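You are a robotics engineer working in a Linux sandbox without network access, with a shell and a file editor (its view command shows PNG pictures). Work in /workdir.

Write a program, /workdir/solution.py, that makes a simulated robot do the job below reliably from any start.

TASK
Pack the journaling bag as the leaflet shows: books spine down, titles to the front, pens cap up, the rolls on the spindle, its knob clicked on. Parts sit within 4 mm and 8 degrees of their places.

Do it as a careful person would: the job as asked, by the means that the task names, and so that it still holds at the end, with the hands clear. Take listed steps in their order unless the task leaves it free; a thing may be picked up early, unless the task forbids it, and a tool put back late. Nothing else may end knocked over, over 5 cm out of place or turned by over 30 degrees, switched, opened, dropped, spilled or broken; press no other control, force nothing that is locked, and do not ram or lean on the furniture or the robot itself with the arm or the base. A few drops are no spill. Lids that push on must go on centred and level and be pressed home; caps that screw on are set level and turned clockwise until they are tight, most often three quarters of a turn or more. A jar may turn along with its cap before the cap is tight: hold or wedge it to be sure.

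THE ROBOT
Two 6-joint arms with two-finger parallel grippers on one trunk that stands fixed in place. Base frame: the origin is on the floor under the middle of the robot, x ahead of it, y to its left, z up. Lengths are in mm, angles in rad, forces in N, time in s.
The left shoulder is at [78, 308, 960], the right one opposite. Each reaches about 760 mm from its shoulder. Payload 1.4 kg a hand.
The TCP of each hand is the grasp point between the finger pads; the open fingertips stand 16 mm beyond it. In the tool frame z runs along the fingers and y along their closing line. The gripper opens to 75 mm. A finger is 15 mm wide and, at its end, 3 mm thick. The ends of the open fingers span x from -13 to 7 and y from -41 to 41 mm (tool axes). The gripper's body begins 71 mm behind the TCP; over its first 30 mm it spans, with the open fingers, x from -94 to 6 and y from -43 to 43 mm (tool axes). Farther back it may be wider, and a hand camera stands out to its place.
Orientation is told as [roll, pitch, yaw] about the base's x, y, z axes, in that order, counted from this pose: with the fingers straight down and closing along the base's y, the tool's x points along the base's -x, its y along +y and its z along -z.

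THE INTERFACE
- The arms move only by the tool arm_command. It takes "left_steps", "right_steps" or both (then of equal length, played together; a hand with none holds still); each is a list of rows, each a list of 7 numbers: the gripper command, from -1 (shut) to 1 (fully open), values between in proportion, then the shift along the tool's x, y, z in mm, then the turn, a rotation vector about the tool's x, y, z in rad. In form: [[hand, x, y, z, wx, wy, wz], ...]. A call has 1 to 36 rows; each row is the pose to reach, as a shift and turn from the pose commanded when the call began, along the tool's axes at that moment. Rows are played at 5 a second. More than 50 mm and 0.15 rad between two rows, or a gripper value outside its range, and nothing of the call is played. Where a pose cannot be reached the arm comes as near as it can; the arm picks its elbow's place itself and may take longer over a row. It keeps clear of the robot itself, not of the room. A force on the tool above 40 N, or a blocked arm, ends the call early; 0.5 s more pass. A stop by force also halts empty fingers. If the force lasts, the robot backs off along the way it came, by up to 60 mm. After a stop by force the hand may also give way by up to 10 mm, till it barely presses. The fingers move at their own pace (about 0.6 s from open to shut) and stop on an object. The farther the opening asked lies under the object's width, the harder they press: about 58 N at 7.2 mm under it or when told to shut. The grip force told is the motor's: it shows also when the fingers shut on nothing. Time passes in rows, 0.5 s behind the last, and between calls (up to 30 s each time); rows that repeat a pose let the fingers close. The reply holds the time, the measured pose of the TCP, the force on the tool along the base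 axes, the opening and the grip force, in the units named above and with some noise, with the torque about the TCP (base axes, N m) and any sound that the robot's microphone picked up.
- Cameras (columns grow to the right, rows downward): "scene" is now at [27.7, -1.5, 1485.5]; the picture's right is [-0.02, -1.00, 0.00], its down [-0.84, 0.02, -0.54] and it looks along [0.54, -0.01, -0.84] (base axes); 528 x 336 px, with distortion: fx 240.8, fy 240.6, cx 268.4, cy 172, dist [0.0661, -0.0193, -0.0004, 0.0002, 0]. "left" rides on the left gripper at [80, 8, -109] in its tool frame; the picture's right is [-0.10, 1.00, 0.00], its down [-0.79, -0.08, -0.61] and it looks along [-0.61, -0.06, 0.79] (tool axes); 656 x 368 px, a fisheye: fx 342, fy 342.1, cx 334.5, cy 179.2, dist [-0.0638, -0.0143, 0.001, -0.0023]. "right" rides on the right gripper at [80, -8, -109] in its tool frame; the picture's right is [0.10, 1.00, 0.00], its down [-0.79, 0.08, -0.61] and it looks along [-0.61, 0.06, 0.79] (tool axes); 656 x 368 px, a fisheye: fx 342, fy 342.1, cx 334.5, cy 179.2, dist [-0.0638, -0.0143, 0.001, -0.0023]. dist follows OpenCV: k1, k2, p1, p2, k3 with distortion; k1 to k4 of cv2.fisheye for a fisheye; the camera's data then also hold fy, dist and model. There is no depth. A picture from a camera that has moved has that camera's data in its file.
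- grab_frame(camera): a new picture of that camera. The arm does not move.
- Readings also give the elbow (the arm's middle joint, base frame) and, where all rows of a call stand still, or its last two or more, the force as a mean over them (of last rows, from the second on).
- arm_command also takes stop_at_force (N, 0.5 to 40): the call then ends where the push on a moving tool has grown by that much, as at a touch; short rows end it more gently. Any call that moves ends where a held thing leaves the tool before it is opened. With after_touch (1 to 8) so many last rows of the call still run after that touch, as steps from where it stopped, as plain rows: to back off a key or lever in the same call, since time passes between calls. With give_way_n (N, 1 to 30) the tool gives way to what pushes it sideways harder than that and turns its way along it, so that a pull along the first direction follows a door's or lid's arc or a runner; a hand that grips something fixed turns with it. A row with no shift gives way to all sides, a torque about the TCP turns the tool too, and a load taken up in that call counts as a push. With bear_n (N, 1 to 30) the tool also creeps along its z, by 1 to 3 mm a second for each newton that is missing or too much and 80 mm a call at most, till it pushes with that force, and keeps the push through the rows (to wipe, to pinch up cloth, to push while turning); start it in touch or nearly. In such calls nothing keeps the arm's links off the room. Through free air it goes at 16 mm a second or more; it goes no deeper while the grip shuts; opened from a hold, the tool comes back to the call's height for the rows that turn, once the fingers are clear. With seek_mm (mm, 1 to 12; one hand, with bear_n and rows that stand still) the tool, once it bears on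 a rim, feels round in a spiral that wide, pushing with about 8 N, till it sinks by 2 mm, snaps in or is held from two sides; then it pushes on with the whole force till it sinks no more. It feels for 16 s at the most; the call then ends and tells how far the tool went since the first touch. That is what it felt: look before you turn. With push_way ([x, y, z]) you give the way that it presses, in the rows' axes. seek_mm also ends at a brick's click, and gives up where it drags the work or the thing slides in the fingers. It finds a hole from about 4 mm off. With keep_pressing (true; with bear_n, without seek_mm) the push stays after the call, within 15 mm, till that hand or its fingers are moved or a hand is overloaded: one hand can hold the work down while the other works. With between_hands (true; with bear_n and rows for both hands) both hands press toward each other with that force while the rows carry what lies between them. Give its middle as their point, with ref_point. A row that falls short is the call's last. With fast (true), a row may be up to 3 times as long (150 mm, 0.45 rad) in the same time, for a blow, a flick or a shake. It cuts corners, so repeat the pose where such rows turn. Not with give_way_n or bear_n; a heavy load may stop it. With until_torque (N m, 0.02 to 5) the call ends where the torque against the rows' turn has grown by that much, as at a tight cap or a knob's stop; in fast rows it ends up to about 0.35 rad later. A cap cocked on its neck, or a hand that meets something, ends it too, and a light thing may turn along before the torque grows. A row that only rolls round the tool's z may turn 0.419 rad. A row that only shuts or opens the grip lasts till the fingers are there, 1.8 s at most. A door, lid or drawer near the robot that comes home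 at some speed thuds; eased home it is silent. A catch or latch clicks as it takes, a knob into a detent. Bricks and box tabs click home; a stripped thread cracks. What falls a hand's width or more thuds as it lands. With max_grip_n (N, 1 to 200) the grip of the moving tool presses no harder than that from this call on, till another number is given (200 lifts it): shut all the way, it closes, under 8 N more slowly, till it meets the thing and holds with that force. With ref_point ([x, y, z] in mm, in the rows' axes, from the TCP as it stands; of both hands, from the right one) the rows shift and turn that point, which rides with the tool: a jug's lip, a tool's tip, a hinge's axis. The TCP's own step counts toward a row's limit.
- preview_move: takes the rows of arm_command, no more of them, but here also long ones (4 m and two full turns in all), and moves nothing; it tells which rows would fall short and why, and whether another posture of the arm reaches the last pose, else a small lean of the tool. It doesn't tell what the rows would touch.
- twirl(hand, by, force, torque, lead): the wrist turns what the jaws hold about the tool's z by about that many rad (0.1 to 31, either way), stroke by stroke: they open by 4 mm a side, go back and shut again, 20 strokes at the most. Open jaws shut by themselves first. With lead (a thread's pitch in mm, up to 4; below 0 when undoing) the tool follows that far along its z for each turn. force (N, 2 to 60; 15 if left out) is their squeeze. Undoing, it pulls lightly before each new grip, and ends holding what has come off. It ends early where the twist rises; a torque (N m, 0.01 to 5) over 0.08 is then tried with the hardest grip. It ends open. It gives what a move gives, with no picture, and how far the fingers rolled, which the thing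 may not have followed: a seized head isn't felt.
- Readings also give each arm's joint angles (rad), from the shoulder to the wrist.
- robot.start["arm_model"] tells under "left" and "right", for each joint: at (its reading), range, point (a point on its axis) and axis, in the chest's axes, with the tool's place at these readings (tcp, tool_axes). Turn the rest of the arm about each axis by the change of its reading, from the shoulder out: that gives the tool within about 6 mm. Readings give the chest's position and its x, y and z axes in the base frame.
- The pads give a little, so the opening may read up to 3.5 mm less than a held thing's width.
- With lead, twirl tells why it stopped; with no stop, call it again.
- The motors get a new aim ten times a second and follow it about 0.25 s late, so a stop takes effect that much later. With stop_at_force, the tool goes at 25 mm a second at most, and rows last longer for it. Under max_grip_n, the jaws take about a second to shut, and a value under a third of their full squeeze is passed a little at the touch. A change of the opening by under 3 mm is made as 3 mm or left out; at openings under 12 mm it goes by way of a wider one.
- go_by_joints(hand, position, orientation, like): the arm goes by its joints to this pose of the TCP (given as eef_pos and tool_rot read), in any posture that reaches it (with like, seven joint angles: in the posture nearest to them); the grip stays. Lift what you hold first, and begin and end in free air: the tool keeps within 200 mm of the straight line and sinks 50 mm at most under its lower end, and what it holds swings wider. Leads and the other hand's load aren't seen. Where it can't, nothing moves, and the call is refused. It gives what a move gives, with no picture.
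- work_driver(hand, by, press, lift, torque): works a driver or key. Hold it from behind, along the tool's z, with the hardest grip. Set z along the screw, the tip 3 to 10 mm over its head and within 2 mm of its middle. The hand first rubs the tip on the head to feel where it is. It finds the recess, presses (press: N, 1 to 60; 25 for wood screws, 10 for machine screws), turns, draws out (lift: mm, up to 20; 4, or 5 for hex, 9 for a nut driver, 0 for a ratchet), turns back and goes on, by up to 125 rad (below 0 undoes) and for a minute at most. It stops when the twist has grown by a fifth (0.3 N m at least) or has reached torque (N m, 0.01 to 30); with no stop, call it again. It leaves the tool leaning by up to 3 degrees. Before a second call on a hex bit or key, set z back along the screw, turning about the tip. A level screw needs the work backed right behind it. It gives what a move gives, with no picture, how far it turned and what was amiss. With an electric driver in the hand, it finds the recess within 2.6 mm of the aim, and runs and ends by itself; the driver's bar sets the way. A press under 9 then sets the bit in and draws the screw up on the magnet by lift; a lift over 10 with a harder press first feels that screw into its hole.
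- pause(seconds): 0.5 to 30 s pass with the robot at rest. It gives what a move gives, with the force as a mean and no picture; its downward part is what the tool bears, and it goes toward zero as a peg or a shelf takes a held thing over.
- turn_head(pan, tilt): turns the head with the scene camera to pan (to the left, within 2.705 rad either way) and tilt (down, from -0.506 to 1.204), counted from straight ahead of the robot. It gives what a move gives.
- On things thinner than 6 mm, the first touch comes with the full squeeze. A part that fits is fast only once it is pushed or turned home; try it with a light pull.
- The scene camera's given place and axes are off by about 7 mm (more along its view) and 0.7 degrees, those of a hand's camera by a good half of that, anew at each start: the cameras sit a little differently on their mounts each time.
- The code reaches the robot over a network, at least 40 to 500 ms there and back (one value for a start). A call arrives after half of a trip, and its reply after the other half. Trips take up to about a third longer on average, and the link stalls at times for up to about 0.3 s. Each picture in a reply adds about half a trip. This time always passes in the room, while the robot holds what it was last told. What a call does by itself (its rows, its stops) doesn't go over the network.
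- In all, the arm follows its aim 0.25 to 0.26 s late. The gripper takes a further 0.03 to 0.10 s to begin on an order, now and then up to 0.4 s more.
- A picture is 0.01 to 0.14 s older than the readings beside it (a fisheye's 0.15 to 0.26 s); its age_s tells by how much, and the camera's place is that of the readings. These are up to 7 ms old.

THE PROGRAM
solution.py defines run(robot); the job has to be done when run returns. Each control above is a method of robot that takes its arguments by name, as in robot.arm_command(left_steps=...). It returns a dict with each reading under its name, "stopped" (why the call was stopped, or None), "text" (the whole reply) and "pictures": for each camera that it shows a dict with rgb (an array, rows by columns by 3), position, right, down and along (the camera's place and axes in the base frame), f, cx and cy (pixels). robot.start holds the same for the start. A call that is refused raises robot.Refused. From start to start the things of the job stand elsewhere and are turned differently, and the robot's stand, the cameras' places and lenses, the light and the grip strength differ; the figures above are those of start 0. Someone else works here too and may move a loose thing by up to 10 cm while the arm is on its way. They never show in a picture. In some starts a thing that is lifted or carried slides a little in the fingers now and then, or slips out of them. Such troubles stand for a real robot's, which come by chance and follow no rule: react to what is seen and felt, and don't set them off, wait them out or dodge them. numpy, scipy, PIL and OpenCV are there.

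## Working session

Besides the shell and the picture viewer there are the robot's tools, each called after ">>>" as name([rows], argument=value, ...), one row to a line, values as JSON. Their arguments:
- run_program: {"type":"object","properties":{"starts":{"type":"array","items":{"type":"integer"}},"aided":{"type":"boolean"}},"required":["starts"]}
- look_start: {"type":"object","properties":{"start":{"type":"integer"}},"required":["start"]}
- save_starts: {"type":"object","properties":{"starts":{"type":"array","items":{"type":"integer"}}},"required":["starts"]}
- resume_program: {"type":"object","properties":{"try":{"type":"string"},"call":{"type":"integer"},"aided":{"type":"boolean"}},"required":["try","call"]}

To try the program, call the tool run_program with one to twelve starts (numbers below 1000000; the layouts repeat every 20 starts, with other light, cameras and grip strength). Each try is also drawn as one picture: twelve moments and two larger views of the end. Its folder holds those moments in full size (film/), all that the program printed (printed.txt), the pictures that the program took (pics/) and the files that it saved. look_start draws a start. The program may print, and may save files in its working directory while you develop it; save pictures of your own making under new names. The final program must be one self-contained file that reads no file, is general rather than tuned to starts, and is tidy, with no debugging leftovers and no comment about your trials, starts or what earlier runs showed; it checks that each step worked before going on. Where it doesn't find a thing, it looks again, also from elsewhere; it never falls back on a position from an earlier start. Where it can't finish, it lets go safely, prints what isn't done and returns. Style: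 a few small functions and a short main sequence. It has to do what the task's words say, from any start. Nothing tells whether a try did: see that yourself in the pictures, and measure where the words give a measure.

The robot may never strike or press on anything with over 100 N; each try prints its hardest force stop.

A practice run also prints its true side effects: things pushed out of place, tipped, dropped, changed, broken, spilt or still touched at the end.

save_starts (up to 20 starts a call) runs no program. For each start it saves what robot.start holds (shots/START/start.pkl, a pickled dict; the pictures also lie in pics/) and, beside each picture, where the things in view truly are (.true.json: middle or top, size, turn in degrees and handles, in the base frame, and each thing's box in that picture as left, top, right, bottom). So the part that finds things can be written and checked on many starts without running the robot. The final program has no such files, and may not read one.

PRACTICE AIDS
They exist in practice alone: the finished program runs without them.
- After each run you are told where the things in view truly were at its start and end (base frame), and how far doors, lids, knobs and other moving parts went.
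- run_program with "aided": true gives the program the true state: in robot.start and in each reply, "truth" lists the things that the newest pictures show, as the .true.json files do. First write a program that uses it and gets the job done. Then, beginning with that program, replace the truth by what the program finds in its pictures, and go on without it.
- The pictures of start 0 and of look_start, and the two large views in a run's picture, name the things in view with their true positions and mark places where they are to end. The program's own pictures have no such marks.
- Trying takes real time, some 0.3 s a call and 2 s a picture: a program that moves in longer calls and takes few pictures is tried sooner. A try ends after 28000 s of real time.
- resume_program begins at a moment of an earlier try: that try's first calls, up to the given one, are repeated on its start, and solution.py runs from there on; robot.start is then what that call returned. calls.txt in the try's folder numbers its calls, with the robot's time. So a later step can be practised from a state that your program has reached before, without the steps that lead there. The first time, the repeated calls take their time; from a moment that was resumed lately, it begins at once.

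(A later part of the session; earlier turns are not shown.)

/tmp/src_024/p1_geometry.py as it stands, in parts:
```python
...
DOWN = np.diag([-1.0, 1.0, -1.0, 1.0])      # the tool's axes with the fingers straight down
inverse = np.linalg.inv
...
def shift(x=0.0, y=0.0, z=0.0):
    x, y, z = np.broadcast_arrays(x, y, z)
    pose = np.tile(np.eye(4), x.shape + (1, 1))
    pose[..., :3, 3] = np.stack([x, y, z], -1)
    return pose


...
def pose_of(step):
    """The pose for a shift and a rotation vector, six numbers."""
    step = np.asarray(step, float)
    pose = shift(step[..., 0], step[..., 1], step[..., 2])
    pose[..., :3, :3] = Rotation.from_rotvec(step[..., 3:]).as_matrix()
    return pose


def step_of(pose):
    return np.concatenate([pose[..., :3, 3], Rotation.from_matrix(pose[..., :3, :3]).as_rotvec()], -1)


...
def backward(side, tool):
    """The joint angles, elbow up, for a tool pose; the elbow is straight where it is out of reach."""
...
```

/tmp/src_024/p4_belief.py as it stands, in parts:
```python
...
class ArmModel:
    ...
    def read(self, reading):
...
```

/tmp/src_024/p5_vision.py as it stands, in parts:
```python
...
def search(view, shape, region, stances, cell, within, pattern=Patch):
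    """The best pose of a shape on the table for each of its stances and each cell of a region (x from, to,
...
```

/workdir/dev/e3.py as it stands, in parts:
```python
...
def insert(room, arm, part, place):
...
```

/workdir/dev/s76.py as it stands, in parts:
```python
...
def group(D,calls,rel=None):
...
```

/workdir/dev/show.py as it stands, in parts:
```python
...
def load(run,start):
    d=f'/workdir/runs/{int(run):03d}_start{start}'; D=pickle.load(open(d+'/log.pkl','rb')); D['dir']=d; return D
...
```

```bash
cd /workdir/dev && export OMP_NUM_THREADS=1 OPENBLAS_NUM_THREADS=1 && cat > s82.py <<'EOF'
import pickle,sys,glob,numpy as np,re
sys.path.insert(0,'/workdir/dev')
np.set_printoptions(suppress=True,linewidth=220,precision=1)
src=''.join(open(f).read() for f in sorted(glob.glob('/workdir/src/p[0-9]*.py')))
exec(src)
def rd(r,h):
    T=shift(*r[h+'_eef_pos']); T[:3,:3]=Rotation.from_euler('xyz',r[h+'_tool_rot']).as_matrix(); return T@DOWN
for d in sorted(glob.glob('/workdir/runs/02[234]_start*')):
    try: L=pickle.load(open(d+'/log.pkl','rb'))['log']
    except Exception as e: continue
    notes=open(d+'/notes.txt').read()
    cs=[int(m.group(1)) for m in re.finditer(r'\[(\d+)\] ENTER knob True',notes)][:1]
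    if '94' in d: cs+= [int(m.group(1)) for m in re.finditer(r'\[(\d+)\] ENTER knob True',notes)][-1:]
    cmd={}; out=[]
    for k,(name,kw,r) in enumerate(L):
        if name=='go_by_joints':
            c=shift(*kw['position']); c[:3,:3]=Rotation.from_euler('xyz',kw['orientation']).as_matrix(); cmd[kw['hand']]=c@DOWN
        if name!='arm_command': continue
        h='left' if 'left_steps' in kw else 'right'; side=1 if h=='right' else -1
        rows=np.array(kw[h+'_steps']); st=re.search(r'row (\d+)',r['stopped'] or ''); n=len(rows); row=int(st.group(1)) if st else n
        before=cmd[h]; at=cmd[h]@pose_of(rows[row-1,1:]); cmd[h]=cmd[h]@pose_of(rows[-1,1:])
        for c in cs:
            if c<=k<c+6:
                prev=rd(L[k-1][2],h); T=rd(r,h)
                lag=(backward(side,at)-backward(side,prev))*1000
                print(d[-11:],k+1,h[0],'n',n,'stop',row if st else '-','lag0 %.1f'%np.linalg.norm((before-prev)[:3,3]),'lag %.1f'%np.linalg.norm((at-prev)[:3,3]),'rot %.1f'%np.degrees(np.linalg.norm(step_of(inverse(at)@prev)[3:])),'jl',lag.round(),'mv %.1f'%np.linalg.norm((T-prev)[:3,3]),'Fz',r[h+'_force'][2],r.get('heard') or '','dt %.1f'%(r['time_s']-L[k-1][2]['time_s']))
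                if st or r.get('heard'): cs=[x for x in cs if x!=c]
EOF
python s82.py
```

```text
022_start70 255 r n 10 stop - lag0 37.9 lag 70.6 rot 12.9 jl [ -0.  63.  51. 107.  49.  -1.] mv 2.1 Fz 11.3  dt 2.9
022_start70 256 r n 10 stop - lag0 68.7 lag 98.6 rot 18.7 jl [  1.  90.  65. 165.  72.  -2.] mv 2.8 Fz 15.2 snap dt 3.1
022_start71 205 l n 10 stop - lag0 44.9 lag 76.0 rot 12.5 jl [ -0.  81.  46.  90.  12. -10.] mv 2.1 Fz 9.1  dt 2.6
022_start71 206 l n 10 stop - lag0 74.1 lag 106.7 rot 17.9 jl [ -2. 108.  79. 125.  10. -12.] mv 3.2 Fz 15.9 snap dt 2.7
022_start72 630 l n 7 stop - lag0 23.4 lag 49.0 rot 7.7 jl [-1. 71. 41. 21. -2.  0.] mv 1.1 Fz 11.3  dt 1.9
022_start72 631 l n 8 stop - lag0 47.9 lag 67.9 rot 10.8 jl [ -0. 100.  56.  32.   5.  -4.] mv 2.1 Fz 15.3 snap dt 2.2
022_start73 351 l n 10 stop - lag0 44.3 lag 75.1 rot 12.3 jl [-1. 72. 60. 83. -5.  2.] mv 1.5 Fz 10.2  dt 2.6
022_start73 352 l n 10 stop - lag0 73.6 lag 106.0 rot 17.8 jl [ -1. 108.  76. 128.   1.   0.] mv 3.3 Fz 16.0 snap dt 2.7
022_start74 203 l n 12 stop - lag0 59.2 lag 101.1 rot 16.1 jl [ -1.  89.  51. 141.   0.  -6.] mv 2.1 Fz 12.5  dt 3.0
022_start74 204 l n 12 stop 12 lag0 98.9 lag 143.0 rot 23.3 jl [ -1. 124.  77. 206.  -4.  -5.] mv 3.1 Fz 6.1 snap dt 3.6
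022_start75 223 l n 7 stop - lag0 30.7 lag 49.3 rot 7.7 jl [ -1.  69.  45.   7. -58.   5.] mv 1.5 Fz 11.8  dt 2.1
022_start75 224 l n 7 stop - lag0 47.8 lag 67.4 rot 10.8 jl [  2.  95.  58.  16. -85.   3.] mv 1.7 Fz 14.7 snap dt 2.2
022_start76 200 l n 7 stop - lag0 28.0 lag 48.6 rot 7.4 jl [ -1.  60.  57.  11. -10.   4.] mv 1.2 Fz 13.3  dt 2.3
022_start76 201 l n 8 stop - lag0 47.4 lag 68.1 rot 10.8 jl [ -0. 102.  49.  38.  -8.   3.] mv 1.9 Fz 16.7 snap dt 2.5
022_start77 212 l n 8 stop - lag0 34.9 lag 57.8 rot 8.6 jl [ 3. 74. 53. 24. -8.  2.] mv 2.1 Fz 11.3  dt 2.3
022_start77 213 l n 8 stop - lag0 56.4 lag 80.4 rot 12.4 jl [  1. 103.  71.  43.  -8.   6.] mv 2.6 Fz 14.9 snap dt 2.3
022_start78 208 l n 12 stop - lag0 59.4 lag 101.6 rot 15.7 jl [ -1.  96.  49. 129.   9.  -4.] mv 2.1 Fz 12.8  dt 3.1
022_start78 209 l n 13 stop 13 lag0 99.6 lag 144.0 rot 23.3 jl [ -2. 136.  63. 208.  12.  -3.] mv 3.2 Fz 3.7 snap dt 3.8
022_start79 257 l n 8 stop - lag0 35.8 lag 59.9 rot 9.2 jl [ 0. 63. 74. 23. -9.  1.] mv 1.8 Fz 12.3  dt 2.2
022_start79 258 l n 9 stop - lag0 58.2 lag 83.0 rot 13.5 jl [  0. 125.  30.  80.  -9.  -2.] mv 1.8 Fz 16.5 snap dt 2.4
023_start80 269 r n 8 stop - lag0 30.9 lag 51.5 rot 8.0 jl [-7. 75. 37. 28. -1. -3.] mv 2.1 Fz 9.9  dt 2.2
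023_start80 270 r n 8 stop - lag0 49.7 lag 71.2 rot 11.4 jl [ -5. 105.  49.  44.   7.  -4.] mv 1.8 Fz 16.0 snap dt 2.1
023_start81 203 l n 12 stop 12 lag0 60.9 lag 103.4 rot 16.1 jl [  2.  84.  68. 128.  27.  -8.] mv 2.8 Fz 3.8  dt 3.6
023_start82 194 l n 9 stop - lag0 41.6 lag 69.9 rot 11.5 jl [-2. 79. 44. 77. -7.  6.] mv 1.7 Fz 11.5  dt 2.7
023_start82 195 l n 10 stop - lag0 68.2 lag 98.0 rot 16.6 jl [ -1. 114.  57. 119.  -7.   6.] mv 2.6 Fz 15.5 snap dt 2.9
023_start83 199 l n 8 stop - lag0 26.7 lag 50.6 rot 8.1 jl [ -3.  69.  44.  27. -12.   5.] mv 2.0 Fz 9.3  dt 2.4
023_start83 200 l n 8 stop - lag0 48.8 lag 69.8 rot 11.0 jl [ -0. 100.  54.  38. -11.   3.] mv 2.1 Fz 14.0 snap dt 2.3
023_start84 234 l n 12 stop - lag0 60.1 lag 101.6 rot 15.9 jl [ -1.  91.  54. 132.  -9.  -4.] mv 2.1 Fz 12.3  dt 3.1
023_start84 235 l n 12 stop 12 lag0 99.5 lag 143.2 rot 23.1 jl [ -1. 125.  81. 196. -15.  -2.] mv 3.1 Fz 4.2 snap dt 3.7
023_start85 202 l n 9 stop - lag0 39.4 lag 69.1 rot 11.6 jl [ -1.  83.  35.  84. -18.   9.] mv 1.5 Fz 11.4  dt 2.6
023_start85 203 l n 9 stop - lag0 67.8 lag 97.0 rot 16.4 jl [ -1. 112.  60. 114. -20.   5.] mv 2.1 Fz 16.8 snap dt 2.6
023_start86 246 l n 10 stop - lag0 46.8 lag 80.3 rot 13.1 jl [-1. 82. 50. 97.  9. -7.] mv 2.2 Fz 13.1  dt 2.7
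023_start86 247 l n 11 stop - lag0 78.1 lag 113.2 rot 19.3 jl [ -1. 125.  50. 162.   9.  -8.] mv 3.8 Fz 16.3 snap dt 2.9
023_start87 261 r n 10 stop - lag0 44.5 lag 75.2 rot 13.4 jl [ -6.  73.  50. 110. -55.   8.] mv 2.4 Fz 13.6 snap dt 3.0
023_start88 238 l n 14 stop 14 lag0 71.4 lag 124.3 rot 18.8 jl [ -1.  92.  63. 172.  14.  -7.] mv 2.9 Fz 1.9  dt 4.4
023_start89 235 l n 7 stop - lag0 30.9 lag 49.9 rot 7.0 jl [  1.  73.  46.   2. -12.   6.] mv 0.9 Fz 12.9  dt 2.1
023_start89 236 l n 8 stop - lag0 49.0 lag 68.9 rot 9.9 jl [  1. 101.  62.   8. -13.   6.] mv 1.8 Fz 16.2 snap dt 2.3
024_start90 271 r n 7 stop - lag0 41.9 lag 58.7 rot 10.9 jl [-9. 59. 36. 88. 41.  4.] mv 2.4 Fz 9.0  dt 2.0
024_start90 272 r n 7 stop - lag0 57.8 lag 73.2 rot 13.7 jl [ -5.  70.  47. 114.  53.   3.] mv 1.2 Fz 12.8  dt 2.0
024_start90 273 r n 7 stop - lag0 72.0 lag 87.2 rot 16.6 jl [ -5.  83.  54. 142.  64.   3.] mv 0.7 Fz 14.7  dt 2.0
024_start90 274 r n 7 stop - lag0 86.5 lag 101.4 rot 19.3 jl [ -3.  95.  66. 164.  81.   3.] mv 2.3 Fz 16.5 snap dt 2.0
024_start91 231 l n 7 stop - lag0 45.1 lag 63.2 rot 10.6 jl [-2. 53. 55. 77. -1.  3.] mv 0.9 Fz 9.6  dt 2.2
024_start91 232 l n 7 stop - lag0 62.5 lag 79.4 rot 13.8 jl [ -1.  80.  43. 118.  -1.   1.] mv 1.8 Fz 10.9  dt 2.2
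024_start91 233 l n 7 stop - lag0 77.7 lag 94.3 rot 16.4 jl [ -1.  97.  53. 137.   2.  -1.] mv 1.3 Fz 14.5  dt 2.1
024_start91 234 l n 7 stop - lag0 93.1 lag 109.5 rot 19.0 jl [  2. 110.  71. 152.   2.  -1.] mv 2.0 Fz 15.4 snap dt 2.2
024_start92 200 l n 6 stop - lag0 29.5 lag 40.8 rot 6.4 jl [-3. 51. 44. 17.  3. -2.] mv 1.1 Fz 9.3  dt 1.8
024_start92 201 l n 6 stop - lag0 39.7 lag 50.0 rot 8.0 jl [-3. 67. 46. 27.  9. -3.] mv 0.6 Fz 10.7  dt 1.8
024_start92 202 l n 6 stop - lag0 49.5 lag 59.7 rot 9.7 jl [-3. 82. 54. 33. 12. -3.] mv 0.9 Fz 14.0  dt 1.8
024_start92 203 l n 6 stop - lag0 59.2 lag 69.4 rot 11.3 jl [-1. 95. 62. 39. 13. -5.] mv 0.9 Fz 15.1  dt 1.8
024_start92 204 l n 6 stop - lag0 68.6 lag 78.7 rot 12.7 jl [ -1. 107.  74.  40.  14.  -6.] mv 1.3 Fz 17.6 snap dt 1.8
024_start93 201 l n 8 stop - lag0 50.9 lag 72.0 rot 12.0 jl [  2.  67.  36. 106.  16.  -7.] mv 1.6 Fz 11.1  dt 2.3
024_start93 202 l n 7 stop - lag0 71.0 lag 90.8 rot 15.3 jl [ -1.  84.  47. 136.  17.  -6.] mv 1.5 Fz 9.5  dt 2.0
024_start93 203 l n 7 stop - lag0 89.4 lag 108.9 rot 18.3 jl [ -2. 101.  60. 159.  19.  -6.] mv 1.6 Fz 13.7  dt 2.2
024_start93 204 l n 7 stop 7 lag0 107.4 lag 126.5 rot 21.4 jl [ -2. 117.  75. 181.  20.  -6.] mv 4.8 Fz 5.5 snap dt 2.5
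024_start94 198 l n 8 stop - lag0 61.5 lag 85.5 rot 13.7 jl [  0.  70.  47. 122.  10.  -6.] mv 1.4 Fz 9.6  dt 2.3
024_start94 199 l n 8 stop 8 lag0 84.2 lag 107.0 rot 17.7 jl [ -0.  94.  43. 173.   8.  -6.] mv 3.9 Fz 3.4  dt 2.9
024_start94 339 l n 8 stop - lag0 60.5 lag 87.7 rot 14.3 jl [  0.  75.  41. 134. -14.   4.] mv 1.7 Fz 8.7  dt 2.4
024_start94 340 l n 8 stop - lag0 86.0 lag 108.3 rot 17.6 jl [  1.  88.  63. 156. -12.   4.] mv 1.3 Fz 12.2  dt 2.3
024_start94 341 l n 8 stop 8 lag0 107.1 lag 128.9 rot 21.4 jl [  1. 111.  64. 197. -13.   2.] mv 4.0 Fz 3.5 snap dt 2.9
024_start95 231 l n 6 stop - lag0 27.8 lag 38.7 rot 6.2 jl [ -2.  47.  40.   9. -51.  -1.] mv 0.8 Fz 9.2  dt 1.9
024_start95 232 l n 6 stop - lag0 37.9 lag 48.5 rot 8.3 jl [ -2.  67.  36.  27. -66.   1.] mv 1.0 Fz 11.6  dt 1.8
024_start95 233 l n 6 stop - lag0 47.9 lag 58.0 rot 9.8 jl [  0.  77.  48.  25. -80.   0.] mv 0.7 Fz 14.3  dt 1.7
024_start95 234 l n 6 stop - lag0 57.5 lag 67.7 rot 11.4 jl [  0.  89.  57.  28. -96.   1.] mv 1.5 Fz 16.6 snap dt 1.9
024_start96 200 l n 6 stop - lag0 30.5 lag 42.0 rot 7.0 jl [-1. 52. 42. 29. -4. -1.] mv 0.8 Fz 10.7  dt 2.0
024_start96 201 l n 6 stop - lag0 41.2 lag 51.8 rot 8.8 jl [-0. 75. 33. 45. -3. -2.] mv 0.6 Fz 11.3  dt 1.9
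024_start96 202 l n 6 stop - lag0 51.3 lag 61.8 rot 10.3 jl [-0. 85. 50. 45. -4. -2.] mv 1.4 Fz 13.6 snap dt 2.0
024_start97 223 l n 6 stop - lag0 34.2 lag 47.4 rot 7.9 jl [-1. 64. 31. 43. -8.  6.] mv 0.9 Fz 7.9  dt 1.9
024_start97 224 l n 6 stop - lag0 46.6 lag 58.8 rot 9.8 jl [-1. 79. 38. 53. -7.  6.] mv 0.8 Fz 14.5  dt 2.0
024_start97 225 l n 6 stop - lag0 58.0 lag 70.1 rot 11.8 jl [ 0. 95. 45. 65. -9.  6.] mv 1.8 Fz 11.6 snap dt 2.0
024_start98 197 l n 8 stop - lag0 59.8 lag 84.0 rot 13.5 jl [ -4.  68.  45. 122.   4.  -0.] mv 2.3 Fz 8.1  dt 2.3
024_start98 198 l n 8 stop 8 lag0 83.0 lag 106.0 rot 17.3 jl [ -1.  87.  56. 158.  13.  -1.] mv 4.0 Fz 3.1  dt 2.7
024_start99 239 l n 6 stop - lag0 36.6 lag 50.9 rot 8.6 jl [ 1. 69. 21. 60. -3.  5.] mv 0.7 Fz 10.8  dt 1.8
024_start99 240 l n 6 stop - lag0 50.3 lag 63.5 rot 10.7 jl [ 2. 84. 32. 71. -2.  3.] mv 0.8 Fz 11.9  dt 1.8
024_start99 241 l n 6 stop - lag0 63.0 lag 76.1 rot 12.8 jl [ 2. 97. 48. 79. -2.  4.] mv 1.1 Fz 12.7  dt 1.8
024_start99 242 l n 6 stop - lag0 75.4 lag 88.3 rot 14.7 jl [  2. 103.  76.  77.  -2.   3.] mv 2.3 Fz 15.5 snap dt 1.8
```

```bash
cd /workdir/dev && export OMP_NUM_THREADS=1 OPENBLAS_NUM_THREADS=1 && cat > s83.py <<'EOF'
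import pickle,sys,glob,numpy as np,re
sys.path.insert(0,'/workdir/dev')
np.set_printoptions(suppress=True,linewidth=220,precision=1)
src=''.join(open(f).read() for f in sorted(glob.glob('/workdir/src/p[0-9]*.py')))
exec(src)
def rd(r,h):
    T=shift(*r[h+'_eef_pos']); T[:3,:3]=Rotation.from_euler('xyz',r[h+'_tool_rot']).as_matrix(); return T@DOWN
for d in sorted(glob.glob('/workdir/runs/0*_start*')):
    try: L=pickle.load(open(d+'/log.pkl','rb'))['log']
    except Exception as e: continue
    cmd={}; cnt=0
    for k,e in enumerate(L):
        if e is None: continue
        name,kw,r=e
        if name=='go_by_joints':
            c=shift(*kw['position']); c[:3,:3]=Rotation.from_euler('xyz',kw['orientation']).as_matrix(); cmd[kw['hand']]=c@DOWN
        if name!='arm_command': continue
        h='left' if 'left_steps' in kw else 'right'; side=1 if h=='right' else -1
        rows=np.array(kw[h+'_steps']); st=re.search(r'row (\d+)',r['stopped'] or ''); n=len(rows); row=int(st.group(1)) if st else n
        if h not in cmd: continue
        before=cmd[h]; at=cmd[h]@pose_of(rows[row-1,1:]); cmd[h]=cmd[h]@pose_of(rows[-1,1:])
        if 'blocked' in (r['stopped'] or '') and L[k-1] is not None:
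            cnt+=1
            if cnt>3: continue
            j=k-1
            while h+'_eef_pos' not in L[j][2]: j-=1
            prev=rd(L[j][2],h); T=rd(r,h)
            print(d[-11:],k+1,h[0],'n',n,'stop',row,'lag0 %.1f'%np.linalg.norm((before-prev)[:3,3]),'lag %.1f'%np.linalg.norm((at-T)[:3,3]),'rot %.1f'%np.degrees(np.linalg.norm(step_of(inverse(at)@T)[3:])),'mv %.1f'%np.linalg.norm((T-prev)[:3,3]),'F',r[h+'_force'],r.get('heard') or '','dt %.1f'%(r['time_s']-L[j][2]['time_s']),[k for k in kw if 'steps' not in k])
EOF
python s83.py; grep -h "PLAN knob" ../runs/02[34]_start*/notes.txt | head -30; python - <<'EOF'
import pickle
L=pickle.load(open('/workdir/runs/024_start98/log.pkl','rb'))['log']
for k in (196,197): print(L[k][1]); print(L[k][2]['text'])
EOF
```

```text
[231] PLAN knob left 5.1 w17 [ 0.  -0.  24.8] [ 0.  0. -1.] rack [ 60.  -38.5]
[247] PLAN knob right 1.3 w17 [-1.5 -1.5 24.5] [ 0.2  0.2 -1. ] bag [85. 32.]
[188] PLAN knob left 1.8 w17 [-5.5  1.5 22.5] [ 0.7 -0.2 -0.7] bag [85. 32.]
[179] PLAN knob left 1.3 w17 [-2.8  2.8 23.7] [ 0.4 -0.4 -0.9] bag [85. 32.]
[184] PLAN knob left 1.1 w17 [ 0.5 -2.  24.5] [-0.1  0.2 -1. ] bag [85. 32.]
[195] PLAN knob left 1.8 w17 [-5.7  0.  22.5] [ 0.7  0.  -0.7] bag [85. 32.]
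[213] PLAN knob left 1.8 w17 [-4.9 -2.8 22.5] [ 0.6  0.4 -0.7] bag [85. 32.]
[187] PLAN knob left 1.3 w17 [ 1.  -3.9 23.7] [-0.1  0.5 -0.9] bag [85. 32.]
[220] PLAN knob left 1.3 w17 [-2.   3.5 23.7] [ 0.3 -0.4 -0.9] bag [85. 32.]
[246] PLAN knob right 2.8 w17 [-4.5 -4.5 21.7] [ 0.6  0.6 -0.6] bag [85. 32.]
[222] PLAN knob left 3.2 w17 [-3.2  5.5 21.7] [ 0.4 -0.7 -0.6] bag [85. 32.]
[315] PLAN knob right 1.6 w17 [-2.  -3.5 23.7] [ 0.2  0.4 -0.9] bag [85. 32.]
[332] PLAN knob right 1.6 w17 [-2.  -3.5 23.7] [ 0.3  0.4 -0.9] bag [85. 32.]
[207] PLAN knob left 1.0 w17 [-1.8 -1.  24.5] [ 0.2  0.1 -1. ] bag [85. 32.]
[256] PLAN knob right 1.9 w18 [-4.  -4.  22.7] [ 0.5  0.5 -0.7] bag [85. 32.]
[189] PLAN knob left 1.3 w18 [-0.  -4.  23.9] [ 0.   0.5 -0.9] bag [85. 32.]
[206] PLAN knob left 1.3 w18 [-2.8  2.8 23.9] [ 0.4 -0.4 -0.9] bag [85. 32.]
[216] PLAN knob left 1.3 w18 [-2.8  2.8 23.9] [ 0.4 -0.4 -0.9] bag [85. 32.]
[185] PLAN knob left 1.0 w18 [-1.5  1.5 24.7] [ 0.2 -0.2 -1. ] bag [85. 32.]
[186] PLAN knob left 1.5 w18 [-4.2  2.4 23.3] [ 0.5 -0.3 -0.8] bag [85. 32.]
[183] PLAN knob left 1.8 w18 [-5.7 -0.  22.7] [ 0.7 -0.  -0.7] bag [85. 32.]
[216] PLAN knob left 0.9 w18 [ 0.5 -0.9 24.9] [-0.1  0.1 -1. ] bag [85. 32.]
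[185] PLAN knob left 1.0 w18 [-2.   0.5 24.7] [ 0.2 -0.1 -1. ] bag [85. 32.]
[208] PLAN knob left 1.0 w18 [ 0.5 -2.  24.7] [-0.1  0.2 -1. ] bag [85. 32.]
[182] PLAN knob left 1.8 w18 [-2.8 -4.9 22.7] [ 0.4  0.6 -0.7] bag [85. 32.]
[373] PLAN knob left 2.1 w18 [-4.  -4.  22.7] [ 0.5  0.5 -0.7] bag [85. 32.]
[553] PLAN knob left 2.1 w18 [ 0.  -5.7 22.7] [ 0.   0.7 -0.7] bag [85. 32.]
[223] PLAN knob left 1.2 w18 [ 0.8 -3.  24.4] [-0.1  0.4 -0.9] bag [85. 32.]
{'left_steps': [[-1.0, 1.5276572820448564, 0.14603863018527363, 0.560541353898202, -0.0006353699091517321, 0.004527337488445293, -0.00012780034796873086], [-1.0, 4.5845653311910155, 0.4370348905454762, 1.663727399909476, -0.001904081565990283, 0.013582821791048173, -0.00037474576305338746], [-1.0, 9.173528060372632, 0.8708274078184388, 3.27378340517555, -0.00380197956770302, 0.027168055567454327, -0.0007235482127802704], [-1.0, 13.766199365138846, 1.3013790575305677, 4.8302077036950095, -0.005693515682681507, 0.040755672541422865, -0.001046447916073086], [-1.0, 18.361891540285683, 1.7286919108669565, 6.333049307508475, -0.007578511612125054, 0.054345643918837935, -0.001343485462313616], [-1.0, 21.42702553873744, 2.0117690933618064, 7.305203962670532, -0.00883145408577449, 0.06340691861544899, -0.001527162683057192], [-1.0, 22.95991812910256, 2.152768603235643, 7.782366533909055, -0.00945678906947598, 0.06793794089594257, -0.0016147014648560261], [-1.0, 22.95991812910256, 2.152768603235643, 7.782366533909055, -0.00945678906947598, 0.06793794089594257, -0.0016147014648560261]]}
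time_s: 504.1
left_eef_pos: [516.2, -132.3, 871.4]
left_tool_rot: [-0.054, -0.773, -0.749]
left_force: [1.0, -0.9, 8.1]
left_wrist_torque: [-0.05, -0.01, 0.02]
left_gripper_width: 16.5
left_finger_force: 51.3
left_joint angles: [0.744, 0.998, 0.0, 0.929, 0.442, 1.513, -0.003]
left_elbow: [237.9, 136.0, 1103.1]
right_eef_pos: [184.6, -492.8, 1051.2]
right_tool_rot: [-0.009, -0.206, -1.002]
right_force: [0.6, 0.0, -0.8]
right_wrist_torque: [-0.02, 0.0, 0.0]
right_gripper_width: 75.1
right_finger_force: 0.0
right_joint angles: [-0.991, -0.143, 0.0, 1.656, 1.422, 1.581, 0.01]
right_elbow: [50.2, -285.0, 1221.0]
left joints allow a turn about the tool's z of: [2.094, -2.094]
chest position: [-0.1, -0.0, 959.9]
chest axes: [[1.0, 0.0, 0.0002], [0.0, 1.0, -0.0001], [-0.0002, 0.0001, 1.0]]
head pan, tilt: [0.0, 0.998]
{'left_steps': [[-1.0, 1.4644625841740435, 0.12687115689621464, 0.5194907921249978, -0.0005524579769520258, 0.004510582167744562, -9.033703724897856e-05], [-1.0, 4.394460709361624, 0.37968879113830667, 1.54126692727408, -0.0016552735549139077, 0.013532388637213294, -0.0002634810862930682], [-1.0, 8.791772378348242, 0.7566043466542567, 3.0309440866452064, -0.00330415914192495, 0.027066691112173757, -0.0005043936201368237], [-1.0, 13.191273532391278, 1.1307484493123638, 4.469085267424873, -0.00494650046427429, 0.040602884798519895, -0.0007227763544628769], [-1.0, 17.59213307814855, 1.4670003654889001, 5.856028196438558, -0.00637098345952891, 0.05413995972802088, -0.0009243825837869782], [-1.0, 20.5259346595725, 1.5732688288147472, 6.753147889922047, -0.006617360025126916, 0.06316204289264483, -0.0010699862241984747], [-1.0, 21.992883214934864, 1.6259432417690505, 7.193232821204845, -0.006739455274041923, 0.06767315783557616, -0.001141892465587003], [-1.0, 21.992883214934864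, 1.6259432417690505, 7.193232821204845, -0.006739455274041923, 0.06767315783557616, -0.001141892465587003]]}
time_s: 506.8
left_eef_pos: [517.5, -133.8, 874.9]
left_tool_rot: [-0.058, -0.784, -0.744]
left_force: [-1.6, 0.2, 3.1]
left_wrist_torque: [-0.04, -0.02, -0.01]
left_gripper_width: 16.5
left_finger_force: 50.9
left_joint angles: [0.744, 0.995, 0.0, 0.929, 0.435, 1.513, 0.0]
left_elbow: [237.9, 137.1, 1103.9]
right_eef_pos: [184.5, -492.9, 1051.2]
right_tool_rot: [-0.009, -0.206, -1.002]
right_force: [0.9, 0.1, -0.9]
right_wrist_torque: [0.0, 0.02, 0.03]
right_gripper_width: 75.1
right_finger_force: 0.0
right_joint angles: [-0.991, -0.143, 0.0, 1.656, 1.422, 1.581, 0.01]
right_elbow: [50.2, -285.0, 1221.0]
left joints allow a turn about the tool's z of: [2.094, -2.094]
chest position: [-0.1, 0.1, 959.9]
chest axes: [[1.0, 0.0, 0.0001], [0.0, 1.0, -0.0001], [-0.0001, 0.0001, 1.0]]
head pan, tilt: [0.0, 0.998]
stops so far: 1
stopped in row 8 (left hand): the arm was blocked; the commanded pose is now the measured oneTraceback (most recent call last):
  File "/workdir/dev/s83.py", line 14, in <module>
    name,kw,r=e
    ^^^^^^^^^
ValueError: too many values to unpack (expected 3)
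```

```bash
cd /workdir && cat src/p7_paths.py
```

```text
# ---------------------------------------------------------------- keeping clear of things

MARGIN = 22.0       # the room kept round the hand on its way
LEANS = np.linspace(0, 1, 30) ** 2


@dataclass
class Block:
    """A box to keep clear of: its frame, its low and high corner, and the radius of its upright edges."""
    pose: np.ndarray
    low: tuple
    high: tuple
    rounding: float = 0.0

    def room(self, balls):
        middle, half = apply(self.pose, [np.add(self.low, self.high) / 2])[0], np.subtract(self.high, self.low) / 2
        extent = np.abs(self.pose[:3, :3]) @ half + 40
        near = np.flatnonzero(balls[:, 2] - balls[:, 3] < middle[2] + extent[2])
        for axis in (1, 0):
            near = near[np.abs(balls[near, axis] - middle[axis]) - balls[near, 3] < extent[axis]]
        x, y, z = (np.abs((balls[near, :3] - middle) @ self.pose[:3, :3]) - half + (self.rounding, self.rounding, 0)).T
        return near, beyond(beyond(x, y) - self.rounding, z) - balls[near, 3]


TABLE = Block(np.eye(4), (160, -2000, 0), (2000, 2000, TABLE_Z))
TRUNK = [Block(np.eye(4), (-200, -450, 0), (178, 450, 882)), Block(np.eye(4), (-70, -50, 0), (30, 50, 1600), 50),
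         *[Block(shift(60, y), (-55, -55, 0), (55, 55, 1000), 55) for y in (-300, 300)]]


def blocks_of(thing):
    """Blocks that hold a thing; the bag's are its deck, walls and spindle."""
    if thing.name == 'leaflet':
        return [Block(thing.pose @ pose, (0, 0, 0), size) for pose, size, _ in LEAFLET]
    bodies = thing.shape.solids[1:-1] if thing.name == 'bag' else [thing.shape]
    return [Block(thing.pose, body.low * (1, 1, 0), body.high, (body.high - body.low)[:2].min() / 2 * body.round) for body in bodies]


class Clutter:
    """Whatever else stands on the table: the space that no view has shown to be empty."""
    LOW, HIGH, CELL = np.array([240, -800, TABLE_Z + 10]), np.array([900, 800, TABLE_Z + 240]), 10
    TALLEST = 17        # in cells

    def __init__(self):
        self.points = np.stack(np.meshgrid(*map(np.arange, self.LOW, self.HIGH, [self.CELL] * 3), indexing='ij'), -1)
        self.seen, self.empty = np.zeros((2, *self.points.shape[:3]), np.int16)
        self.vacant = np.zeros(self.points.shape[:2], bool)
        self.update([])

    def carve(self, view):
        """Count as empty what lies before a known thing or the bare table; clutter is paler or less red than that."""
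        points = apply(inverse(view.pose), self.points.reshape(len(self.points), -1, 3))
        pixels, tones = view.project(points), layers_of(view)[2]
        depth = view.depth_at(pixels)
        seen = (depth + 15 > np.linalg.norm(points, axis=-1)) & view.shows(pixels)
        table = lookup(tones, pixels)[:, ::self.seen.shape[2]][(seen & (depth == FAR))[:, ::self.seen.shape[2]]]
        if len(table) < 300:
            return
        paler, redder, yellower = np.moveaxis(tones - np.median(table, 0), -1, 0)
        bare = cv2.erode(np.uint8((redder + yellower > -0.3 + 0.6 * np.maximum(paler - 0.3, 0)) & (redder < 0.7)), np.ones((5, 5)))
        self.seen += seen.reshape(self.seen.shape)
        self.empty += (seen & ((depth < FAR) | (lookup(bare, pixels) > 0))).reshape(self.seen.shape)

    def update(self, blocks):
        """Work out how far it is to the clutter from everywhere; the blocks of known things are no part of it."""
        ground = np.pad(self.points[:, :, :1], ((0, 0), (0, 0), (0, 0), (0, 1)))
        self.vacant |= clearance(ground, blocks) < 22
        solid = (self.empty < 2) & (3 * self.empty <= self.seen)
        heights = np.cumprod(ndimage.uniform_filter(solid.astype(np.float32), 3) > 0.4, -1).sum(-1) * ~self.vacant
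        heights = ndimage.grey_opening(ndimage.grey_closing(np.minimum(heights, self.TALLEST), 3), 3)
        free = np.arange(solid.shape[2]) >= heights[..., None]
        self.distances = ndimage.distance_transform_edt(free) * self.CELL - self.CELL / 2 if not free.all() else FAR * free

    def room(self, balls):
        inside = np.clip(balls[:, :3], self.LOW, self.HIGH)
        distance = ndimage.map_coordinates(self.distances, (inside - self.LOW).T / self.CELL, order=1, mode='nearest')
        return slice(None), distance + np.linalg.norm(balls[:, :3] - inside, axis=1) - balls[:, 3]


def clearance(balls, obstacles):
    """The least room between sets of balls (x, y, z, radius) and obstacles; more than 40 mm counts as 40."""
    flat = balls.reshape(-1, 4).astype(np.float32)
    room = np.full(len(flat), 40.0)
    for obstacle in obstacles:
        near, left = obstacle.room(flat)
        room[near] = np.minimum(room[near], left)
    return room.reshape(balls.shape[:-1]).min(-1, initial=40.0)


def beyond(a, b):
    """The distance from a corner, given those from its two faces."""
    return np.hypot(np.maximum(a, 0), np.maximum(b, 0)) + np.minimum(np.maximum(a, b), 0)


@functools.cache
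def hand_balls(side, opening):
    """Balls that fill the fingers, the palm, the wrist and the camera, in the tool's axes."""
    balls = []
    for z in (14.5, 10, 4, -2, -9, -17, -26, -37, -50):
        far, inner, outer = [np.interp(-z, [-cut[0] for cut in FINGER], [cut[k] for cut in FINGER]) for k in (1, 2, 3)]
        radius = (outer - inner) / 2
        balls += [(x, way * (opening / 2 + inner + radius), z, radius) for way in (-1, 1)
                  for x in np.linspace(far + radius, 6 - radius, int((6 - far) / (2 * radius + 3)) + 2)]
    balls += [(x, y, -83, 20) for x in (-76, -44, -12) for y in (-30, 0, 30)]
    balls += [(x, y, -75, 6) for x in (-90, -60, -28, 2) for y in (-39, -15, 15, 39) if abs(y) > 20 or abs(x + 44) > 20]
    balls += [(-44, 0, -125, 40), (-44, 0, -170, 45), (80, -8 * side, -115, 26), (40, 0, -130, 20)]
    return np.array(balls)


def carried(poses, balls):
    return np.concatenate([apply(poses, balls[:, :3]), np.broadcast_to(balls[:, 3:], poses.shape[:-2] + (len(balls), 1))], -1)


def arm_balls(arm, joints, opening, load=None):
    """Balls that fill the forearm, the hand and what it holds, for each set of joint angles."""
    _, elbow, wrist, _ = link_frames(arm.side, joints)
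    hand = hand_balls(arm.side, round(opening))
    if load is not None:
        skin = load.shape.skin[::len(load.shape.skin) // 150 + 1]
        hand = np.vstack([hand, np.c_[apply(load.local, skin), np.zeros(len(skin))]])
    return np.concatenate([carried(arm.true_pose(joints), hand), carried(wrist, np.array([(0, 0, 0, 50), (0, 0, -50, 50)])),
                           carried(elbow, np.array([(x, 0, 60, 50) for x in (120, 180)]))], -2)


def reach_for(arm, poses, pivot, leans):
    """Joint angles for tool poses, and how far each had to lean. Where the reach runs out, the tool
    leans outward about a pivot that rides with it, by the first of the leans that will do."""
    pivots = np.einsum('...ij,...j', poses[..., :3, :3], pivot) + poses[..., :3, 3]
    outward = shift(*pivots.T) @ spin(2, np.arctan2(*(pivots - arm_base(arm.side)[:3, 3]).T[1::-1]))
    joints, leant = np.full((len(poses), 6), 9.0), np.zeros(len(poses))
    for lean in leans:
        short = np.flatnonzero(arm.leeway(joints) < 0)
        if len(short):
            tried = arm.joints_for(outward[short] @ spin(1, -lean) @ inverse(outward[short]) @ poses[short])
            better = arm.leeway(tried) > arm.leeway(joints[short]) - 1e-9
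            joints[short[better]], leant[short[better]] = tried[better], lean
    return joints, leant


def column(arm, pose, heights):
    """Joint angles for the tool at some heights above a pose; it leans about the foot of what it holds."""
    pivot = (0, 0, PAD) if arm.held is None else arm.held.local[:3, 3]
    joints, _ = reach_for(arm, shift(z=np.array(heights, float)) @ pose, pivot, LEANS)
    return np.clip(joints, *arm.range)


def route(arm, goal, obstacles):
    """A path of joint angles up as far as needed, across, and down toward a tool pose for as long
    as there is room all round."""
    heights = np.arange(0, 300, 10.0)
    ends = [column(arm, pose, heights) for pose in (arm.true_pose(arm.meant), goal)]
    rooms = [clearance(arm_balls(arm, end, arm.asked, arm.held), obstacles) for end in ends]
    free = [np.flatnonzero(room >= min(MARGIN, room.max())) for room in rooms]
    best = -np.inf, None
    for up, down in sorted(itertools.product(*[np.r_[levels[::3], levels[-1]] for levels in free]), key=sum):
        across = np.linspace(ends[0][up], ends[1][down], int(np.abs(ends[0][up] - ends[1][down]).max() / 0.04) + 2)
        room = clearance(arm_balls(arm, across, arm.asked, arm.held), obstacles).min()
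        if room > best[0]:
            best = room, np.vstack([ends[0][:up], across, ends[1][free[1][0]:down][::-1]])
        if room >= MARGIN:
            break
    return best[1]


def vantage(arm, target, close, obstacles, used=()):
    """A tool pose whose camera sees a target clear of the fingers, from above or, for a close
    look, at a slant; if possible from elsewhere than in the views used."""
    distance, best_slant = (230, 0.5) if close else (320, 0.0)
    slant, way, roll, stretch = grid(np.radians([0, 12, 24, 36, 48, 60]), np.radians(np.arange(0, 360, 30)),
                                     np.radians(np.arange(0, 360, 24)), [1, 1.2, 1.45]).T
    sights = shift(*target) @ spin(2, way) @ spin(1, slant) @ spin(2, roll) @ DOWN @ shift(z=-distance * stretch)
    poses = sights @ spin(1, 0.3) @ shift(*-arm.mount[:3, 3])
    joints = arm.joints_for(poses)
    able = np.flatnonzero(arm.leeway(joints) > 0.03)
    if not len(able):
        return None
    eyes, joints = sights[able, :3, 3], joints[able]
    lines = np.pad(np.linspace(target, eyes, 30, axis=1)[:, 3:], ((0, 0), (0, 0), (0, 1)))
    costs = 4 * (1 - np.cos(slant[able] - best_slant)) + 0.1 * joints[:, 5] ** 2 + 3 * (stretch[able] - 1)
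    costs += np.maximum(MARGIN + 5 - clearance(arm_balls(arm, joints, WIDE_OPEN), obstacles), 0)
    costs += 2.5 * (clearance(lines, obstacles[2:]) < 3) + RANDOM.uniform(0, 0.3, len(costs))
    for view in used:
        costs += 2 * np.exp(-np.square(eyes - view.pose[:3, 3]).sum(1) / 110 ** 2)
    return poses[able[costs.argmin()]] if costs.min() < 12 else None


# ---------------------------------------------------------------- choosing how to hold a part

@dataclass
class Grips:
    """Ways to hold a part: the tool's poses in the part's axes, the widths gripped, and how awkward each is."""
    poses: np.ndarray
    widths: np.ndarray
    costs: np.ndarray


@functools.cache
def grips_for(shape):
    poses, widths, costs = [], [], []
    height, skin = shape.high[2], shape.skin[::len(shape.skin) // 600 + 1]
    depths = [depth for depth in (9, 14, 22, 35, 50) if depth < height - 25] or [4]
    for turn, depth in itertools.product(spin(2, np.arange(1 if shape.round else 4) * np.pi / 2), depths):
        (length, width, _), (_, upper, _) = [np.ptp(apply(inverse(turn), shape.edges[shape.edges[:, 0, 2] > height - depth - below, 0]), axis=0)
                                             for below in (9, 0)]
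        for aside, tilt in itertools.product(np.unique(np.linspace(-1, 1, 5) * (length > 60) * (length / 2 - 14)),
                                             np.radians(np.arange(-90, 91, 7.5)) if width < min(45, upper + 2) else ()):
            pose = turn @ shift(aside, 0, height - depth) @ spin(1, tilt) @ DOWN @ shift(z=-PAD)
            x, _, z = apply(inverse(pose), skin).T
            if ((z < -55) & (x > -102) & (x < 14)).any() or (np.hypot(x - 80, z + 115) < 34).any():
                continue
            foot = apply(inverse(pose), [(0, 0, 0)])[0]
            unseen = length < 60 and (80 - foot[0]) / (109 + foot[2]) < 0.17
            poses.append(pose), widths.append(width)
            costs.append(1.5 * tilt ** 2 + (aside / 55) ** 2 + 0.4 * (depth < 14) + (height - depth) / 100 + 1.5 * unseen + 0.5 * (width > 1.2 * length))
    return Grips(np.array(poses), np.array(widths), np.array(costs))


def rate_holds(arm, grips, poses, obstacles, depth, slack, gaps=None):
    """For each grip: what it costs to hold a part at the best of some poses, `depth` down in a hole,
    with the fingers `slack` wider; that pose; and the gap by which the hand has to stay above it.
    With gaps the part is set down, without it is picked up."""
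    table, clutter, *others = obstacles
    tools = (poses[None] @ grips.poses[:, None]).reshape(-1, 4, 4)
    feet, widths = np.repeat(inverse(grips.poses)[:, :3, 3], len(poses), 0), np.repeat(grips.widths.round(), len(poses))
    leans = np.array([0, 0.025, 0.05, 0.075]) * (3 if gaps is None and depth == 0 else 1)
    pivots, gaps = (np.array([0, 0, PAD]), [0]) if gaps is None else (feet, gaps)
    above, _ = reach_for(arm, shift(z=depth + 10.0) @ tools, feet, [0, leans[-1] + 0.04])
    costs = np.full((len(tools), len(gaps)), np.inf)
    for k, gap in enumerate(gaps):
        joints, lean = reach_for(arm, shift(z=gap) @ tools, pivots, leans)
        for width in np.unique(widths):
            able = (arm.leeway(joints) >= 0) & (arm.leeway(above) >= 0) & (widths == width)
            if able.any():
                balls = arm_balls(arm, joints[able], width + slack)
                over = clearance(balls, [table])
                room = np.minimum(clearance(balls, others), np.where(over > 0, 40, over))
                costs[able, k] = (np.exp((4 - room) / 3) + 30 * (room < 0) + gap / 12 + 2.5 * lean[able] / leans[-1]
                                  + np.exp(-arm.leeway(joints[able]) / 0.08)
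                                  + np.minimum(np.exp((12 - clearance(balls, [clutter])) / 6), 15))
    costs = costs.reshape(len(grips.poses), -1)
    return costs.min(1), poses[costs.argmin(1) // len(gaps)], np.array(gaps)[costs.argmin(1) % len(gaps)]
```

```bash
cd /workdir/dev && export OMP_NUM_THREADS=1 OPENBLAS_NUM_THREADS=1 && sed -i 's/        if e is None: continue/        if e is None or len(e)!=3: continue/' s83.py && python s83.py 2>&1 | tail -50
```

```text
022_start74 204 l n 12 stop 12 lag0 98.9 lag 146.1 rot 23.8 mv 3.1 F [-0.7, -0.2, 6.1] snap dt 3.6 []
022_start78 209 l n 13 stop 13 lag0 99.6 lag 146.8 rot 23.7 mv 3.2 F [-2.5, 2.8, 3.7] snap dt 3.8 []
023_start81 203 l n 12 stop 12 lag0 60.9 lag 106.0 rot 16.7 mv 2.8 F [-0.8, 0.6, 3.8]  dt 3.6 []
023_start81 214 l n 12 stop 12 lag0 60.2 lag 104.0 rot 16.7 mv 1.6 F [-1.0, 2.1, 2.9] snap dt 3.7 []
023_start84 235 l n 12 stop 12 lag0 99.5 lag 146.3 rot 23.8 mv 3.1 F [-1.8, 1.1, 4.2] snap dt 3.7 []
023_start88 238 l n 14 stop 14 lag0 71.4 lag 126.8 rot 19.3 mv 2.9 F [-3.7, 4.1, 1.9]  dt 4.4 []
023_start88 249 l n 14 stop 14 lag0 72.1 lag 128.2 rot 19.2 mv 3.2 F [-3.7, 4.7, -0.2]  dt 4.2 []
023_start88 260 l n 14 stop 14 lag0 64.1 lag 127.6 rot 19.2 mv 2.7 F [-3.7, 4.0, 1.0]  dt 4.2 []
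024_start93 204 l n 7 stop 7 lag0 107.4 lag 131.3 rot 22.7 mv 4.8 F [-1.1, 0.5, 5.5] snap dt 2.5 []
024_start94 199 l n 8 stop 8 lag0 84.2 lag 110.8 rot 18.3 mv 3.9 F [-1.2, 0.9, 3.4]  dt 2.9 []
024_start94 212 l n 8 stop 8 lag0 84.2 lag 110.4 rot 18.1 mv 3.5 F [-0.7, 1.2, 4.0]  dt 2.8 []
024_start94 225 l n 8 stop 8 lag0 87.9 lag 114.2 rot 18.9 mv 4.1 F [-0.8, 0.7, 2.9]  dt 2.9 []
024_start98 198 l n 8 stop 8 lag0 83.0 lag 110.0 rot 17.9 mv 4.0 F [-1.6, 0.2, 3.1]  dt 2.7 []
024_start98 211 l n 8 stop 8 lag0 84.7 lag 111.6 rot 18.2 mv 3.8 F [-2.3, 2.7, 3.7]  dt 2.6 []
024_start98 226 l n 8 stop 8 lag0 106.3 lag 134.3 rot 22.1 mv 5.3 F [-1.7, 1.9, 3.0]  dt 2.7 []
```

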